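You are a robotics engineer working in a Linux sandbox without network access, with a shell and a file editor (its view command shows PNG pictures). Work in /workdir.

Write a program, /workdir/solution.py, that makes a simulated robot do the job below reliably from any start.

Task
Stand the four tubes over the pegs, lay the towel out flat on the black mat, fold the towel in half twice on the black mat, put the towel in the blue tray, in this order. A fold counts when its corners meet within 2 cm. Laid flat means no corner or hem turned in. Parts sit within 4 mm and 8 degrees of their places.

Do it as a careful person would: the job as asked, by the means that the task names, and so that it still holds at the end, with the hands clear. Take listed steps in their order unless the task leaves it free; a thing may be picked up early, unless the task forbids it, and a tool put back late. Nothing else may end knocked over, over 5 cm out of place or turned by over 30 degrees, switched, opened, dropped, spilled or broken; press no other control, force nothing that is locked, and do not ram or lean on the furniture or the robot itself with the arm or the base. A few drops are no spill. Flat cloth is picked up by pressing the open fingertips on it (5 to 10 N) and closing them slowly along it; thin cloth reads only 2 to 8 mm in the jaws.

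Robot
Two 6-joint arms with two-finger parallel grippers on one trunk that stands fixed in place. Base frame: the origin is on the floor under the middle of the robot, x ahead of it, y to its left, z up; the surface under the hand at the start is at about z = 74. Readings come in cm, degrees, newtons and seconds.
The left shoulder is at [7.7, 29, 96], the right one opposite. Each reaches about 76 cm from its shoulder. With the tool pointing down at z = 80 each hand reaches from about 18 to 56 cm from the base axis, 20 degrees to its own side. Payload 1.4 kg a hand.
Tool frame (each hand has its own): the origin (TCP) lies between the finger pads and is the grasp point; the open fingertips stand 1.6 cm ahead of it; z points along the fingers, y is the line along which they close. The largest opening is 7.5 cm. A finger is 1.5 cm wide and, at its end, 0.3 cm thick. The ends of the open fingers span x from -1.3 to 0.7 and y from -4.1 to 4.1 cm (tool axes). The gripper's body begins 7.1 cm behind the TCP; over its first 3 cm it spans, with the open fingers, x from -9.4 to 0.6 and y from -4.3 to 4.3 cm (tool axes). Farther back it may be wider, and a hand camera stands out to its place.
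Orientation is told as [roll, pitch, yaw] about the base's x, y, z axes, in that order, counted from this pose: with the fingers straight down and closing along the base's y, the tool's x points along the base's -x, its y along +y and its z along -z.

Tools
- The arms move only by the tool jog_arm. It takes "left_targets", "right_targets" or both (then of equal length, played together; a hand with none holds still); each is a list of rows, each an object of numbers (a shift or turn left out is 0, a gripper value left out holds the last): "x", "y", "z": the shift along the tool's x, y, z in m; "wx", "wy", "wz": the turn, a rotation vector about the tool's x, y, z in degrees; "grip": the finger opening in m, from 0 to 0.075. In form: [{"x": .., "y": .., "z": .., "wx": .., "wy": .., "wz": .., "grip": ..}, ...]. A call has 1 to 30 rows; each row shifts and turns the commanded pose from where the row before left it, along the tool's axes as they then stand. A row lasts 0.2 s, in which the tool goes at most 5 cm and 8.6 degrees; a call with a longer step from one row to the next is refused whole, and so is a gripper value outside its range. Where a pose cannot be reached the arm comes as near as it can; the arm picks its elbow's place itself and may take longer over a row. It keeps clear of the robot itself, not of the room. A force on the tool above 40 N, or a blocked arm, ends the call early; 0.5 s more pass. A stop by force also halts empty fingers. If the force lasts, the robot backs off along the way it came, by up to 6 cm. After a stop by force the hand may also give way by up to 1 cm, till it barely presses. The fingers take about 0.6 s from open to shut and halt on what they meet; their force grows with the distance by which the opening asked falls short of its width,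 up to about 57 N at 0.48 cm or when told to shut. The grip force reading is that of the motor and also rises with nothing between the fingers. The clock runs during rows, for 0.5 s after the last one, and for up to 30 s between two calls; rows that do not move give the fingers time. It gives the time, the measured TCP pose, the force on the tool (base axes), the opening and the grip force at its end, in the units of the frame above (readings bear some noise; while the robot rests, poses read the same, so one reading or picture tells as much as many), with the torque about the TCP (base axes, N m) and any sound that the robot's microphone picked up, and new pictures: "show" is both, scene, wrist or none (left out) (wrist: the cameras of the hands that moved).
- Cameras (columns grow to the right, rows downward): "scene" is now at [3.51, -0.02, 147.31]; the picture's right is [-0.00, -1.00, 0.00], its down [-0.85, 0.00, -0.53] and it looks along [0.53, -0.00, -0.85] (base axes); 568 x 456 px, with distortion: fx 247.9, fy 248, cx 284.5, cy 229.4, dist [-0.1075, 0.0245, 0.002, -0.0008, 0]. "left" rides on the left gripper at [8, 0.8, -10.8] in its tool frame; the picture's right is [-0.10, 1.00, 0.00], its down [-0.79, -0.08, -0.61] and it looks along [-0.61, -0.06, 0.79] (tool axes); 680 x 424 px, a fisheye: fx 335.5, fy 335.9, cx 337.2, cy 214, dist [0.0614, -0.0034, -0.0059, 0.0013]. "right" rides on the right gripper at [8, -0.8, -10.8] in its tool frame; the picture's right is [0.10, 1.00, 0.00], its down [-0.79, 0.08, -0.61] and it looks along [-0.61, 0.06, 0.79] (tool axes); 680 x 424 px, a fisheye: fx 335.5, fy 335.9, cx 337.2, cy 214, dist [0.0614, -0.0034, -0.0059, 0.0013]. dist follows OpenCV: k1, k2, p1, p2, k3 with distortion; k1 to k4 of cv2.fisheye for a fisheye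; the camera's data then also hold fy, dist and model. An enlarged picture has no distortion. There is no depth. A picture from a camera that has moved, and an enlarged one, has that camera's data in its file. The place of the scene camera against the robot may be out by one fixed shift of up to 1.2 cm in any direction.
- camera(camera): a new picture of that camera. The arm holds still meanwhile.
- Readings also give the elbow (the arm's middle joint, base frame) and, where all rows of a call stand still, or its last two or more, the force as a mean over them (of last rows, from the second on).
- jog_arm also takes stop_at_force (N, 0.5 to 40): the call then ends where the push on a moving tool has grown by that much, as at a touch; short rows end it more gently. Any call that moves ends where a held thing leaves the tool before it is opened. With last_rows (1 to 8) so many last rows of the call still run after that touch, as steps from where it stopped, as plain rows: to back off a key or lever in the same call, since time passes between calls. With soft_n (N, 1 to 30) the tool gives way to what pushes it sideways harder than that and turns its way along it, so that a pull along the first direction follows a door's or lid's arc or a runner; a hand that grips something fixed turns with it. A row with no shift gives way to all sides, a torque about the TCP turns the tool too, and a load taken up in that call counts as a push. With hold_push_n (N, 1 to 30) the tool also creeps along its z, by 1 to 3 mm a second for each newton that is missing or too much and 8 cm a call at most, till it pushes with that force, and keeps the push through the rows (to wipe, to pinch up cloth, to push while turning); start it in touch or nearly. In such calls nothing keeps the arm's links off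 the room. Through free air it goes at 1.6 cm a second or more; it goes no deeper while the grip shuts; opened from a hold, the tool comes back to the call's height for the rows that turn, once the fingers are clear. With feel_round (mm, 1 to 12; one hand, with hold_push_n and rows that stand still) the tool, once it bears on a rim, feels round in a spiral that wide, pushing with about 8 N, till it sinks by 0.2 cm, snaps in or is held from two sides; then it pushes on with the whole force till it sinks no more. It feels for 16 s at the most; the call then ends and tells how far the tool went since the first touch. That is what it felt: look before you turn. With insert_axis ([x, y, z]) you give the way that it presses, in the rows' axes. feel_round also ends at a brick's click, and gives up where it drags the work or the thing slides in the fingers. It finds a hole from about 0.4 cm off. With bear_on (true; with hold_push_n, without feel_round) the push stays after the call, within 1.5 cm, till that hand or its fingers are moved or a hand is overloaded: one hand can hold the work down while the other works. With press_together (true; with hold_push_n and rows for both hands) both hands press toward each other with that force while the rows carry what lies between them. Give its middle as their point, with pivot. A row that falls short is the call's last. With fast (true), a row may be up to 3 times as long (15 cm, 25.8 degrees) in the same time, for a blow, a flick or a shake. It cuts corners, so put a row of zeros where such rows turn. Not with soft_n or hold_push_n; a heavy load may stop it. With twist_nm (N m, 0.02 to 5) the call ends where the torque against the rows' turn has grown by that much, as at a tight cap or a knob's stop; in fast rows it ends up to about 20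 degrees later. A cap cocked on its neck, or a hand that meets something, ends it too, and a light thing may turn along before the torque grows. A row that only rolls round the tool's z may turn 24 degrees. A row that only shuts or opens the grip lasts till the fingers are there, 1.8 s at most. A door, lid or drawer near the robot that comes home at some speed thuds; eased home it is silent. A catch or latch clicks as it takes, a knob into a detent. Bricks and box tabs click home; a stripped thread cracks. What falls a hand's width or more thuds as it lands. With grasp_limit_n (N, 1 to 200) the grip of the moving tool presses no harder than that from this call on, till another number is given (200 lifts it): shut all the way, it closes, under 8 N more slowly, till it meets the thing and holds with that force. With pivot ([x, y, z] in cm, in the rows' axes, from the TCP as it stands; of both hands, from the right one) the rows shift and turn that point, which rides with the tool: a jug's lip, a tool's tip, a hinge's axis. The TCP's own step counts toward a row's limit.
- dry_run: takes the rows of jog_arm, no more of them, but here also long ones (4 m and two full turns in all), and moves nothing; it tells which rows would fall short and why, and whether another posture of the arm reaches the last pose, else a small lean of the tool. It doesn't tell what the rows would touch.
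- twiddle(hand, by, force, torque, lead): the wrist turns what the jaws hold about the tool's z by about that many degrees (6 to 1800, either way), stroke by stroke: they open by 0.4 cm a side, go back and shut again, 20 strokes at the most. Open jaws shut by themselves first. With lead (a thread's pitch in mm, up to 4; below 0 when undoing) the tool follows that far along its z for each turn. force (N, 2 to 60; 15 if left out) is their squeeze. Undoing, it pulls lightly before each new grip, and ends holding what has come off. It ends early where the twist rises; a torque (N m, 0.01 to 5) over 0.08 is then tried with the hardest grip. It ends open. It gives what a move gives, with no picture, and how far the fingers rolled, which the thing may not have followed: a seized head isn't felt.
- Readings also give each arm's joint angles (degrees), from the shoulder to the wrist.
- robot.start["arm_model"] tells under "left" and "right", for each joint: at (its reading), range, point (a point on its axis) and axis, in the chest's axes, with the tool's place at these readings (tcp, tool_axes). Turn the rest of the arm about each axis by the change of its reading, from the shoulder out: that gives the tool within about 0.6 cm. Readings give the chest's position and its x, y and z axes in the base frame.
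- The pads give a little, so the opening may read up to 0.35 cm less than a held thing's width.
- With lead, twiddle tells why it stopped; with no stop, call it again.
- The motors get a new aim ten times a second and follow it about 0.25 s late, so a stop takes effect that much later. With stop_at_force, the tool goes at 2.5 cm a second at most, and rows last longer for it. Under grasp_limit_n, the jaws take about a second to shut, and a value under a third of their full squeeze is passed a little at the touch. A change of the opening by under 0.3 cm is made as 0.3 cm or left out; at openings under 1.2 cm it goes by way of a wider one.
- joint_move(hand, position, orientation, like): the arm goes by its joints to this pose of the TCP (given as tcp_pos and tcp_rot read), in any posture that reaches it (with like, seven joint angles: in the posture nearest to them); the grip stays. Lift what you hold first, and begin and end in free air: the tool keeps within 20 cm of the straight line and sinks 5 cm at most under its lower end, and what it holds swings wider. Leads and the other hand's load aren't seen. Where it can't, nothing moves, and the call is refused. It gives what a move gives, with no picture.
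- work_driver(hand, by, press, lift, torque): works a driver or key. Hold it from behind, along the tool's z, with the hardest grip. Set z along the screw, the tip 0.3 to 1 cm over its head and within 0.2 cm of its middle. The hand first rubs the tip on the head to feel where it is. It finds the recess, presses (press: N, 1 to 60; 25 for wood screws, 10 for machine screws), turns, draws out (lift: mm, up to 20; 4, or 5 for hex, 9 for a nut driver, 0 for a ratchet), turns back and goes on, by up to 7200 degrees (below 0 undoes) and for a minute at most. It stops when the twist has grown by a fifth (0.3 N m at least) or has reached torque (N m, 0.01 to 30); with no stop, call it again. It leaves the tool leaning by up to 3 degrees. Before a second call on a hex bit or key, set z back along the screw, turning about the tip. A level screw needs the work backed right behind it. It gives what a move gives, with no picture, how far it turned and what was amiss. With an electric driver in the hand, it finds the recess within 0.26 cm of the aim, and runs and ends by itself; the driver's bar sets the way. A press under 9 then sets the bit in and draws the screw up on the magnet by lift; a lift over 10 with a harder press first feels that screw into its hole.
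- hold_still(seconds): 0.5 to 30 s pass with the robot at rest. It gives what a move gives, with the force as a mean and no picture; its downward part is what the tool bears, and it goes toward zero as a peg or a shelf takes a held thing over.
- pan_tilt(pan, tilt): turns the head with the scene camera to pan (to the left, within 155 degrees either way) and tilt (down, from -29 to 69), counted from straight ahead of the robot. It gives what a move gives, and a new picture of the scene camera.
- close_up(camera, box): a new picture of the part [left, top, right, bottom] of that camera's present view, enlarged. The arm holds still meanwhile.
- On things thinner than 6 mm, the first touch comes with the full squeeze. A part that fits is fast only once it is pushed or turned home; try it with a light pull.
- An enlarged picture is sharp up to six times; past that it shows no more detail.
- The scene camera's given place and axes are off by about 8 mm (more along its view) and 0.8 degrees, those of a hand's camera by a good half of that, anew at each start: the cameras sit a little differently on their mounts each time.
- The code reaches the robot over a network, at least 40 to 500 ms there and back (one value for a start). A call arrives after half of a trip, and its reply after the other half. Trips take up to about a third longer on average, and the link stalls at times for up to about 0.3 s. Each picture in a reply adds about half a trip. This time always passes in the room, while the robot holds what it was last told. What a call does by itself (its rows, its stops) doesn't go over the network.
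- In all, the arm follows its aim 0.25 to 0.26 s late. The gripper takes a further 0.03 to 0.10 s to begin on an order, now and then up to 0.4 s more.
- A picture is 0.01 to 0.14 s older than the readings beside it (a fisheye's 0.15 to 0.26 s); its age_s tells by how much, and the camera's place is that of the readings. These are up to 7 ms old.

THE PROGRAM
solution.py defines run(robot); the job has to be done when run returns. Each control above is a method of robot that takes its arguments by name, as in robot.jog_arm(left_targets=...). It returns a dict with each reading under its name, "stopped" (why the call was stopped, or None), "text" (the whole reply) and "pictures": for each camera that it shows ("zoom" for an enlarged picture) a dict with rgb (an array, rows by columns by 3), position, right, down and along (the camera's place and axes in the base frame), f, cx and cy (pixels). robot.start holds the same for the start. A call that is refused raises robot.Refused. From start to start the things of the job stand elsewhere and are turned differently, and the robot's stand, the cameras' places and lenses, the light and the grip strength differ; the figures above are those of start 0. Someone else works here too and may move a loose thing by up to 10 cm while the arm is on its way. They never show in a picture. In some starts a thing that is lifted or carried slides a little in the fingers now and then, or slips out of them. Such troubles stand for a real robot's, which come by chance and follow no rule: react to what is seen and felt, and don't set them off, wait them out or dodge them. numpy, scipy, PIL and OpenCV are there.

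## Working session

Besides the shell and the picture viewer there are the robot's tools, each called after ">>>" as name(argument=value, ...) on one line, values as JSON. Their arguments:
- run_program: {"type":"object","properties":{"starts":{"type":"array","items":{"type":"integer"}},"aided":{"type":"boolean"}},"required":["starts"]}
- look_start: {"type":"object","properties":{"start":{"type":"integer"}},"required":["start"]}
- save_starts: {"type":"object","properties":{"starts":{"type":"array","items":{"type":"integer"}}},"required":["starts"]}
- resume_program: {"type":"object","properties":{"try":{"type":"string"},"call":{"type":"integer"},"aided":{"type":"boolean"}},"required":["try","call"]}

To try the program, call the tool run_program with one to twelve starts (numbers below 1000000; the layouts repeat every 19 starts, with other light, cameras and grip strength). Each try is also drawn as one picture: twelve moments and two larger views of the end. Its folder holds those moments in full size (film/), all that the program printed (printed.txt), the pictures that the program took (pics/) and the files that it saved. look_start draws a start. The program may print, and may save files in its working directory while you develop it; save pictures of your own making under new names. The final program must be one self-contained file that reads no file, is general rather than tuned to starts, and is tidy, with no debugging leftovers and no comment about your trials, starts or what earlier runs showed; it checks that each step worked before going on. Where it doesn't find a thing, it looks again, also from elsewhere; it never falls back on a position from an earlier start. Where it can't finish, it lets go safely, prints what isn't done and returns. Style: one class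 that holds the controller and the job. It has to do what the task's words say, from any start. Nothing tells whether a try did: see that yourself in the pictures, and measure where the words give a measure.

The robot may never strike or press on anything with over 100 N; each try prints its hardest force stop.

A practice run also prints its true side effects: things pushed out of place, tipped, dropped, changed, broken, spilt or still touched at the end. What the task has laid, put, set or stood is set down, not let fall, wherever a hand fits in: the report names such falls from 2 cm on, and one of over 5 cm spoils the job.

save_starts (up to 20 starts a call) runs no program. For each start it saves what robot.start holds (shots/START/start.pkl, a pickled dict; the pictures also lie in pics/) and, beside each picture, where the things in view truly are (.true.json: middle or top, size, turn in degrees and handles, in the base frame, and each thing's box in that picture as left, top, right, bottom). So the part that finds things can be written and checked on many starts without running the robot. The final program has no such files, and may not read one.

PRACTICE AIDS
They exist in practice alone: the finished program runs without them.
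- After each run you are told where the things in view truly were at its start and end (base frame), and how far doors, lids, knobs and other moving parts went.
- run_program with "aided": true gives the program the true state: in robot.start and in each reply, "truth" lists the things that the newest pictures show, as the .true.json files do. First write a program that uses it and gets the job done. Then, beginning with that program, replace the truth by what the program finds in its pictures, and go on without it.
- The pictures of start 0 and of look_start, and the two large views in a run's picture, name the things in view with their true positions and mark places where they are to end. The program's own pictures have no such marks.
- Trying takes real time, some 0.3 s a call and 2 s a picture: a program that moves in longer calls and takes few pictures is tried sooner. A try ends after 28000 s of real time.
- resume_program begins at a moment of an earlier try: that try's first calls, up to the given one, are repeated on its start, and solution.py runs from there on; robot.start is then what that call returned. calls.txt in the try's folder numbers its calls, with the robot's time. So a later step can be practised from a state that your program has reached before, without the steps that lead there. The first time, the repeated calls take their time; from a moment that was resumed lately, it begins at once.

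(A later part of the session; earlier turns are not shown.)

>>> run_program(starts=[156,157,158,159,160,161,162,163,164,165,166,167], aided=true)

```text
start 156: the program ran to its end; ended at 1350 s after 755 calls; force stops 0; side effects: none; picture: runs/147_start156/film.png
truly, at the start (base frame, cm): peg drainer middle [63.6, -32.5, 76.5], turned -160.0 degrees; rinsed tube middle [37.7, -28.7, 77.3], turned -114.0 degrees; rinsed tube middle [40.4, -36.9, 77.3], turned -152.0 degrees; rinsed tube middle [31.5, -26.7, 77.3], turned 82.0 degrees; rinsed tube middle [44.2, -30.6, 77.3], turned -131.0 degrees; towel middle [67.6, 33.4, 75.9], its own corners [[61.5, 36.8, 77.2], [66.0, 23.3, 74.5], [78.4, 28.3, 74.5], [71.3, 43.8, 74.8]], 31% lying open; black mat top [48.0, -1.5, 74.3], turned -90.0 degrees; tray top [38.7, 33.2, 74.4], turned -87.0 degrees; blue tray middle [38.7, 33.2, 75.1], turned -87.0 degrees
truly, at the end (base frame, cm): peg drainer middle [63.5, -32.5, 76.5], turned -160.0 degrees; rinsed tube middle [67.4, -34.4, 78.7], turned -94.0 degrees; rinsed tube middle [65.4, -28.7, 78.7], turned -172.0 degrees; rinsed tube middle [59.8, -30.7, 78.7], turned 63.0 degrees; rinsed tube middle [61.9, -36.4, 78.7], turned -140.0 degrees; towel middle [45.9, -3.7, 74.5], its own corners [[57.4, 14.9, 75.1], [26.5, 1.9, 74.1], [34.9, -21.2, 75.9], [59.1, -7.0, 74.4]], 96% lying open; black mat top [48.0, -1.5, 74.3], turned -90.0 degrees; tray top [38.7, 33.2, 74.4], turned -87.0 degrees; blue tray middle [38.7, 33.2, 75.1], turned -87.0 degrees

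start 157: the program ran to its end; ended at 1191 s after 637 calls; force stops 0; side effects: none; picture: runs/147_start157/film.png
truly, at the start (base frame, cm): peg drainer middle [61.4, -31.0, 76.5], turned 39.0 degrees; rinsed tube middle [26.8, -35.4, 77.3], turned -153.0 degrees; rinsed tube middle [48.8, -40.6, 77.3], turned -3.0 degrees; rinsed tube middle [33.9, -38.5, 77.3], turned -41.0 degrees; rinsed tube middle [30.0, -28.8, 77.3], turned 94.0 degrees; towel middle [50.3, 35.4, 75.9], its own corners [[46.2, 41.1, 77.2], [44.5, 27.0, 74.5], [57.9, 26.2, 74.5], [58.1, 43.3, 74.8]], 31% lying open; black mat top [38.0, -1.5, 74.3], turned -90.0 degrees; tray top [30.3, 32.6, 74.4], turned -93.0 degrees; blue tray middle [30.3, 32.6, 75.1], turned -93.0 degrees; low tub middle [50.7, 35.3, 76.0], turned -92.0 degrees
truly, at the end (base frame, cm): peg drainer middle [61.4, -31.0, 76.5], turned 39.0 degrees; rinsed tube middle [57.3, -30.6, 78.7], turned -75.0 degrees; rinsed tube middle [65.6, -31.3, 78.7], turned 27.0 degrees; rinsed tube middle [61.9, -26.6, 78.7], turned -31.0 degrees; rinsed tube middle [61.0, -35.2, 78.7], turned 55.0 degrees; towel middle [29.3, 33.3, 75.0], its own corners [[23.4, 24.6, 75.1], [23.0, 25.6, 75.2], [23.5, 25.3, 75.3], [23.4, 25.8, 74.9]], 26% lying open; black mat top [38.0, -1.5, 74.3], turned -90.0 degrees; tray top [30.1, 32.7, 74.4], turned -94.0 degrees; blue tray middle [30.1, 32.7, 75.1], turned -94.0 degrees; low tub middle [50.7, 35.3, 76.0], turned -92.0 degrees

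start 158: the program ran to its end; ended at 1410 s after 790 calls; force stops 0; side effects: none; picture: runs/147_start158/film.png
truly, at the start (base frame, cm): peg drainer middle [62.3, -33.4, 76.5], turned 22.0 degrees; rinsed tube middle [40.8, -29.6, 77.3], turned 3.0 degrees; rinsed tube middle [49.6, -30.5, 77.3], turned 83.0 degrees; rinsed tube middle [30.8, -29.5, 77.3], turned -57.0 degrees; rinsed tube middle [38.0, -39.5, 77.3], turned 110.0 degrees; towel middle [61.9, 34.8, 75.9], its own corners [[56.7, 39.5, 77.2], [58.1, 25.3, 74.5], [71.3, 27.4, 74.5], [67.9, 44.1, 74.8]], 31% lying open; black mat top [48.0, -1.5, 74.3], turned -90.0 degrees; tray top [40.2, 32.9, 74.4], turned -90.0 degrees; blue tray middle [40.2, 32.9, 75.1], turned -90.0 degrees
truly, at the end (base frame, cm): peg drainer middle [62.3, -33.4, 76.5], turned 22.0 degrees; rinsed tube middle [60.8, -37.3, 78.7], turned -16.0 degrees; rinsed tube middle [64.1, -29.4, 78.7], turned 22.0 degrees; rinsed tube middle [58.5, -31.8, 78.7], turned -87.0 degrees; rinsed tube middle [66.4, -35.0, 78.7], turned 126.0 degrees; towel middle [43.2, -0.3, 74.5], its own corners [[55.5, -18.3, 74.6], [56.7, 15.2, 74.4], [32.3, 17.2, 74.9], [31.6, -15.3, 75.4]], 98% lying open; black mat top [48.0, -1.5, 74.3], turned -90.0 degrees; tray top [40.1, 33.0, 74.4], turned -91.0 degrees; blue tray middle [40.1, 33.0, 75.1], turned -91.0 degrees

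start 159: the program ran to its end; ended at 1353 s after 710 calls; force stops 0; side effects: none; picture: runs/147_start159/film.png
truly, at the start (base frame, cm): peg drainer middle [55.0, -24.6, 76.5], turned -86.0 degrees; rinsed tube middle [61.5, -34.4, 77.3], turned -159.0 degrees; rinsed tube middle [44.9, -22.8, 77.3], turned 165.0 degrees; rinsed tube middle [37.8, -25.8, 77.3], turned -52.0 degrees; rinsed tube middle [35.7, -33.3, 77.3], turned -124.0 degrees; towel middle [55.4, 40.7, 75.9], its own corners [[50.9, 46.1, 77.2], [50.3, 31.8, 74.5], [63.6, 32.1, 74.5], [62.6, 49.1, 74.8]], 30% lying open; black mat top [43.0, 3.5, 74.3], turned -90.0 degrees; tray top [33.5, 39.2, 74.4], turned -93.0 degrees; blue tray middle [33.5, 39.2, 75.1], turned -93.0 degrees; low tub middle [55.8, 40.6, 76.0], turned -88.0 degrees
truly, at the end (base frame, cm): peg drainer middle [55.0, -24.6, 76.5], turned -86.0 degrees; rinsed tube middle [57.9, -21.6, 78.7], turned -143.0 degrees; rinsed tube middle [58.4, -27.5, 78.7], turned 95.0 degrees; rinsed tube middle [52.2, -27.9, 78.7], turned -51.0 degrees; rinsed tube middle [51.9, -21.9, 78.7], turned -103.0 degrees; towel middle [43.4, 2.9, 74.5], its own corners [[57.7, -13.4, 74.6], [55.8, 19.1, 75.1], [30.4, 19.3, 75.4], [32.2, -14.3, 75.1]], 99% lying open; black mat top [43.0, 3.5, 74.3], turned -90.0 degrees; tray top [33.4, 39.1, 74.4], turned -93.0 degrees; blue tray middle [33.4, 39.1, 75.1], turned -93.0 degrees; low tub middle [55.8, 40.6, 76.0], turned -88.0 degrees
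while spreading the towel: stopped in row 4 (left hand): the held thing left the tool; the commanded pose is now the measured one

start 160: the program ran to its end; ended at 1682 s after 999 calls; force stops 1, the hardest at 40 N; side effects: none; picture: runs/147_start160/film.png
truly, at the start (base frame, cm): peg drainer middle [56.8, -33.1, 76.5], turned -3.0 degrees; rinsed tube middle [21.6, -37.2, 77.3], turned 68.0 degrees; rinsed tube middle [35.2, -32.7, 77.3], turned -135.0 degrees; rinsed tube middle [22.6, -29.1, 77.3], turned -106.0 degrees; rinsed tube middle [28.1, -28.7, 77.3], turned -147.0 degrees; towel middle [57.5, 33.2, 75.9], its own corners [[52.4, 38.0, 77.2], [53.5, 23.8, 74.5], [66.7, 25.6, 74.5], [63.7, 42.4, 74.8]], 30% lying open; black mat top [38.0, -1.5, 74.3], turned -90.0 degrees; tray top [28.6, 34.4, 74.4], turned -86.0 degrees; blue tray middle [28.6, 34.4, 75.1], turned -86.0 degrees; low tub middle [58.0, 33.1, 76.0], turned -81.0 degrees
truly, at the end (base frame, cm): peg drainer middle [56.8, -33.1, 76.5], turned -3.0 degrees; rinsed tube middle [53.8, -30.0, 78.7], turned 152.0 degrees; rinsed tube middle [59.7, -36.3, 78.7], turned -142.0 degrees; rinsed tube middle [53.8, -36.1, 78.7], turned 134.0 degrees; rinsed tube middle [60.1, -30.3, 78.7], turned -26.0 degrees; towel middle [26.7, 33.4, 75.0], its own corners [[21.5, 24.3, 74.9], [22.2, 24.6, 75.0], [21.1, 25.7, 76.0], [21.7, 25.0, 74.7]], 26% lying open; black mat top [38.0, -1.5, 74.3], turned -90.0 degrees; tray top [28.6, 34.4, 74.4], turned -86.0 degrees; blue tray middle [28.6, 34.4, 75.1], turned -86.0 degrees; low tub middle [58.0, 33.1, 76.0], turned -81.0 degrees
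while spreading the towel: stopped in row 5 (left hand): the force on the tool passed its limit at 40 N (the readings are from after the stop); the commanded pose is now the measured one

start 161: the program ran to its end; ended at 1353 s after 751 calls; force stops 0; side effects: none; picture: runs/147_start161/film.png
truly, at the start (base frame, cm): peg drainer middle [50.0, -26.0, 76.5], turned -90.0 degrees; rinsed tube middle [41.2, -34.0, 77.3], turned 91.0 degrees; rinsed tube middle [51.0, -35.9, 77.3], turned 35.0 degrees; rinsed tube middle [28.5, -21.5, 77.3], turned -97.0 degrees; rinsed tube middle [35.5, -31.8, 77.3], turned -23.0 degrees; towel middle [60.1, 36.0, 75.9], its own corners [[56.2, 41.8, 77.2], [54.0, 27.8, 74.5], [67.3, 26.5, 74.5], [68.1, 43.6, 74.8]], 30% lying open; black mat top [43.0, 3.5, 74.3], turned -90.0 degrees; tray top [34.5, 38.0, 74.4], turned -90.0 degrees; blue tray middle [34.5, 38.0, 75.1], turned -90.0 degrees; low tub middle [60.4, 35.8, 76.0], turned -94.0 degrees
truly, at the end (base frame, cm): peg drainer middle [50.0, -26.0, 76.5], turned -90.0 degrees; rinsed tube middle [53.1, -23.1, 78.7], turned 112.0 degrees; rinsed tube middle [53.1, -29.1, 78.7], turned 113.0 degrees; rinsed tube middle [47.1, -29.2, 78.7], turned -166.0 degrees; rinsed tube middle [47.1, -23.1, 78.7], turned -12.0 degrees; towel middle [42.9, 2.5, 74.6], its own corners [[55.7, 20.0, 74.7], [55.4, -12.7, 74.4], [32.6, -14.2, 74.4], [30.9, 18.2, 74.8]], 95% lying open; black mat top [43.0, 3.5, 74.3], turned -90.0 degrees; tray top [34.5, 38.1, 74.4], turned -90.0 degrees; blue tray middle [34.5, 38.1, 75.1], turned -90.0 degrees
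while spreading the towel: stopped in row 4 (right hand): the held thing left the tool; the commanded pose is now the measured one

start 162: the program ran to its end; ended at 1639 s after 1015 calls; force stops 1, the hardest at 40 N; side effects: none; picture: runs/147_start162/film.png
truly, at the start (base frame, cm): peg drainer middle [51.8, -27.0, 76.5], turned 104.0 degrees; rinsed tube middle [29.6, -23.4, 77.3], turned 44.0 degrees; rinsed tube middle [39.1, -29.9, 77.3], turned -2.0 degrees; rinsed tube middle [29.9, -29.2, 77.3], turned 65.0 degrees; rinsed tube middle [34.6, -35.4, 77.3], turned 134.0 degrees; towel middle [57.0, 38.1, 75.9], its own corners [[53.6, 44.2, 77.2], [50.3, 30.3, 74.5], [63.5, 28.1, 74.5], [65.6, 45.0, 74.8]], 30% lying open; black mat top [43.0, 3.5, 74.3], turned -90.0 degrees; tray top [32.0, 38.0, 74.4], turned -90.0 degrees; blue tray middle [32.0, 38.0, 75.1], turned -90.0 degrees
truly, at the end (base frame, cm): peg drainer middle [51.5, -26.8, 76.5], turned 105.0 degrees; rinsed tube middle [49.4, -30.5, 78.7], turned -25.0 degrees; rinsed tube middle [53.7, -23.1, 78.7], turned -52.0 degrees; rinsed tube middle [47.8, -24.8, 78.7], turned 107.0 degrees; rinsed tube middle [55.2, -29.0, 78.7], turned 167.0 degrees; towel middle [30.7, 37.6, 74.9], its own corners [[25.7, 29.0, 74.5], [25.6, 29.0, 75.1], [25.0, 29.6, 75.9], [25.5, 29.6, 75.0]], 27% lying open; black mat top [43.0, 3.5, 74.3], turned -90.0 degrees; tray top [31.9, 39.8, 74.4], turned -89.0 degrees; blue tray middle [31.9, 39.8, 75.1], turned -89.0 degrees; low tub middle [57.4, 37.9, 76.0], turned -98.0 degrees
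while spreading the towel: stopped in row 3 (left hand): the force on the tool passed its limit at 40 N (the readings are from after the stop); the commanded pose is now the measured one

start 163: the program ran to its end; ended at 1502 s after 935 calls; force stops 0; side effects: none; picture: runs/147_start163/film.png
truly, at the start (base frame, cm): peg drainer middle [44.4, -34.3, 76.5], turned -172.0 degrees; rinsed tube middle [33.6, -28.2, 77.3], turned -97.0 degrees; rinsed tube middle [27.6, -39.0, 77.3], turned -36.0 degrees; rinsed tube middle [33.7, -36.3, 77.3], turned -105.0 degrees; rinsed tube middle [26.9, -31.0, 77.3], turned -162.0 degrees; towel middle [49.2, 32.5, 75.9], its own corners [[45.1, 38.2, 77.2], [43.3, 24.1, 74.5], [56.6, 23.2, 74.5], [57.0, 40.3, 74.8]], 30% lying open; black mat top [38.0, -1.5, 74.3], turned -90.0 degrees; tray top [28.0, 34.3, 74.4], turned -87.0 degrees; blue tray middle [28.0, 34.3, 75.1], turned -87.0 degrees; low tub middle [49.6, 32.3, 76.0], turned -93.0 degrees
truly, at the end (base frame, cm): peg drainer middle [44.3, -34.3, 76.5], turned -172.0 degrees; rinsed tube middle [47.7, -37.1, 78.7], turned -138.0 degrees; rinsed tube middle [41.7, -37.9, 78.7], turned 35.0 degrees; rinsed tube middle [46.9, -31.0, 78.7], turned -95.0 degrees; rinsed tube middle [41.0, -31.9, 78.7], turned -92.0 degrees; towel middle [28.6, 32.7, 74.9], its own corners [[22.7, 25.1, 74.5], [23.4, 25.2, 74.6], [24.0, 23.8, 74.7], [26.3, 24.5, 75.5]], 28% lying open; black mat top [38.0, -1.5, 74.3], turned -90.0 degrees; tray top [28.0, 34.3, 74.4], turned -87.0 degrees; blue tray middle [28.0, 34.3, 75.1], turned -87.0 degrees; low tub middle [49.5, 32.6, 76.0], turned -94.0 degrees
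while spreading the towel: stopped in row 4 (left hand): the held thing left the tool; the commanded pose is now the measured one

start 164: the program ran to its end; ended at 1348 s after 784 calls; force stops 0; side effects: none; picture: runs/147_start164/film.png
truly, at the start (base frame, cm): peg drainer middle [65.3, -37.4, 76.5], turned -105.0 degrees; rinsed tube middle [54.5, -36.4, 77.3], turned 60.0 degrees; rinsed tube middle [27.7, -33.0, 77.3], turned -28.0 degrees; rinsed tube middle [30.6, -39.2, 77.3], turned 121.0 degrees; rinsed tube middle [48.9, -31.4, 77.3], turned -161.0 degrees; towel middle [62.8, 27.0, 75.9], its own corners [[58.6, 32.5, 77.2], [57.3, 18.3, 74.5], [70.7, 18.0, 74.5], [70.4, 35.1, 74.8]], 31% lying open; black mat top [43.0, -6.5, 74.3], turned -90.0 degrees; tray top [32.9, 27.4, 74.4], turned -91.0 degrees; blue tray middle [32.9, 27.4, 75.1], turned -91.0 degrees
truly, at the end (base frame, cm): peg drainer middle [65.3, -37.4, 76.5], turned -105.0 degrees; rinsed tube middle [67.3, -41.2, 78.7], turned 80.0 degrees; rinsed tube middle [61.8, -39.5, 78.7], turned 33.0 degrees; rinsed tube middle [63.3, -33.8, 78.7], turned 171.0 degrees; rinsed tube middle [69.0, -35.5, 78.7], turned 178.0 degrees; towel middle [42.6, -4.4, 74.5], its own corners [[29.1, -20.8, 74.8], [30.0, 11.9, 75.0], [55.2, 12.0, 74.7], [53.5, -21.5, 74.4]], 98% lying open; black mat top [43.0, -6.5, 74.3], turned -90.0 degrees; tray top [32.9, 27.4, 74.4], turned -91.0 degrees; blue tray middle [32.9, 27.4, 75.1], turned -91.0 degrees
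while spreading the towel: stopped in row 4 (left hand): the held thing left the tool; the commanded pose is now the measured one

start 165: the program ran to its end; ended at 1102 s after 700 calls; force stops 0; side effects: none; picture: runs/147_start165/film.png
truly, at the start (base frame, cm): peg drainer middle [50.7, -27.8, 76.5], turned 46.0 degrees; rinsed tube middle [38.9, -27.8, 77.3], turned -121.0 degrees; rinsed tube middle [36.4, -21.7, 77.3], turned -62.0 degrees; rinsed tube middle [32.1, -34.3, 77.3], turned 110.0 degrees; rinsed tube middle [30.0, -24.9, 77.3], turned -169.0 degrees; towel middle [59.6, 40.7, 75.9], its own corners [[56.2, 46.8, 77.2], [52.9, 33.0, 74.5], [66.1, 30.7, 74.5], [68.3, 47.7, 74.8]], 30% lying open; black mat top [43.0, 3.5, 74.3], turned -90.0 degrees; tray top [33.0, 37.4, 74.4], turned -91.0 degrees; blue tray middle [33.0, 37.4, 75.1], turned -91.0 degrees
truly, at the end (base frame, cm): peg drainer middle [50.7, -27.8, 76.5], turned 46.0 degrees; rinsed tube middle [50.8, -23.6, 78.7], turned -141.0 degrees; rinsed tube middle [55.1, -27.8, 78.7], turned -84.0 degrees; rinsed tube middle [50.9, -32.2, 78.7], turned 179.0 degrees; rinsed tube middle [46.6, -28.0, 78.7], turned 139.0 degrees; towel middle [31.7, 38.7, 74.9], its own corners [[25.2, 30.5, 75.5], [26.0, 31.6, 74.5], [26.6, 30.4, 75.1], [24.9, 30.8, 75.3]], 29% lying open; black mat top [43.0, 3.5, 74.3], turned -90.0 degrees; tray top [33.0, 37.4, 74.4], turned -91.0 degrees; blue tray middle [33.0, 37.4, 75.1], turned -91.0 degrees
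while spreading the towel: stopped in row 4 (left hand): the held thing left the tool; the commanded pose is now the measured one

start 166: the program ran to its end; ended at 167 s after 144 calls; force stops 0; side effects: none; picture: runs/147_start166/film.png
truly, at the start (base frame, cm): peg drainer middle [57.1, -28.5, 76.5], turned 89.0 degrees; rinsed tube middle [28.0, -25.4, 77.3], turned 93.0 degrees; rinsed tube middle [39.2, -25.8, 77.3], turned 179.0 degrees; rinsed tube middle [38.0, -20.1, 77.3], turned -1.0 degrees; rinsed tube middle [33.7, -26.2, 77.3], turned 157.0 degrees; towel middle [58.9, 40.1, 75.9], its own corners [[53.7, 44.8, 77.2], [54.9, 30.6, 74.5], [68.2, 32.6, 74.5], [64.9, 49.4, 74.8]], 31% lying open; black mat top [43.0, 3.5, 74.3], turned -90.0 degrees; tray top [33.8, 39.3, 74.4], turned -96.0 degrees; blue tray middle [33.8, 39.3, 75.1], turned -96.0 degrees
truly, at the end (base frame, cm): peg drainer middle [57.1, -28.5, 76.5], turned 89.0 degrees; rinsed tube middle [28.0, -25.4, 77.3], turned 93.0 degrees; rinsed tube middle [39.2, -25.8, 77.3], turned 179.0 degrees; rinsed tube middle [38.0, -20.1, 77.3], turned -1.0 degrees; rinsed tube middle [60.3, -25.7, 78.7], turned 148.0 degrees; towel middle [58.9, 40.1, 75.9], its own corners [[53.7, 44.8, 77.2], [54.9, 30.6, 74.5], [68.2, 32.6, 74.5], [64.9, 49.4, 74.8]], 31% lying open; black mat top [43.0, 3.5, 74.3], turned -90.0 degrees; tray top [33.8, 39.3, 74.4], turned -96.0 degrees; blue tray middle [33.8, 39.3, 75.1], turned -96.0 degrees
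CRASH Unfinished('not all of the tubes stand over pegs')

start 167: the program ran to its end; ended at 1356 s after 838 calls; force stops 1, the hardest at 40 N; side effects: none; picture: runs/147_start167/film.png
truly, at the start (base frame, cm): peg drainer middle [69.0, -32.3, 76.5], turned -27.0 degrees; rinsed tube middle [40.6, -32.8, 77.3], turned 28.0 degrees; rinsed tube middle [29.9, -23.9, 77.3], turned 165.0 degrees; rinsed tube middle [50.2, -39.1, 77.3], turned -73.0 degrees; rinsed tube middle [53.4, -32.7, 77.3], turned 84.0 degrees; towel middle [56.0, 36.4, 75.9], its own corners [[51.8, 42.0, 77.2], [50.5, 27.8, 74.5], [63.9, 27.4, 74.5], [63.6, 44.5, 74.8]], 30% lying open; black mat top [48.0, -1.5, 74.3], turned -90.0 degrees; tray top [36.6, 32.6, 74.4], turned -90.0 degrees; blue tray middle [36.6, 32.6, 75.1], turned -90.0 degrees
truly, at the end (base frame, cm): peg drainer middle [69.0, -32.3, 76.5], turned -27.0 degrees; rinsed tube middle [73.2, -31.0, 78.7], turned 28.0 degrees; rinsed tube middle [65.0, -33.8, 78.7], turned 125.0 degrees; rinsed tube middle [70.4, -36.5, 78.7], turned -53.0 degrees; rinsed tube middle [67.8, -28.3, 78.7], turned 54.0 degrees; towel middle [39.1, -10.4, 74.9], its own corners [[26.9, 4.7, 74.1], [36.4, -23.8, 74.3], [49.4, -20.6, 74.4], [47.5, 6.3, 74.5]], 72% lying open; black mat top [48.0, -1.5, 74.3], turned -90.0 degrees; tray top [36.1, 33.5, 74.4], turned -89.0 degrees; blue tray middle [36.1, 33.5, 75.1], turned -89.0 degrees; low tub middle [56.4, 36.3, 76.0], turned -90.0 degrees
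while spreading the towel: stopped in row 7 (left hand): the force on the tool passed its limit at 40 N (the readings are from after the stop); the commanded pose is now the measured one
```

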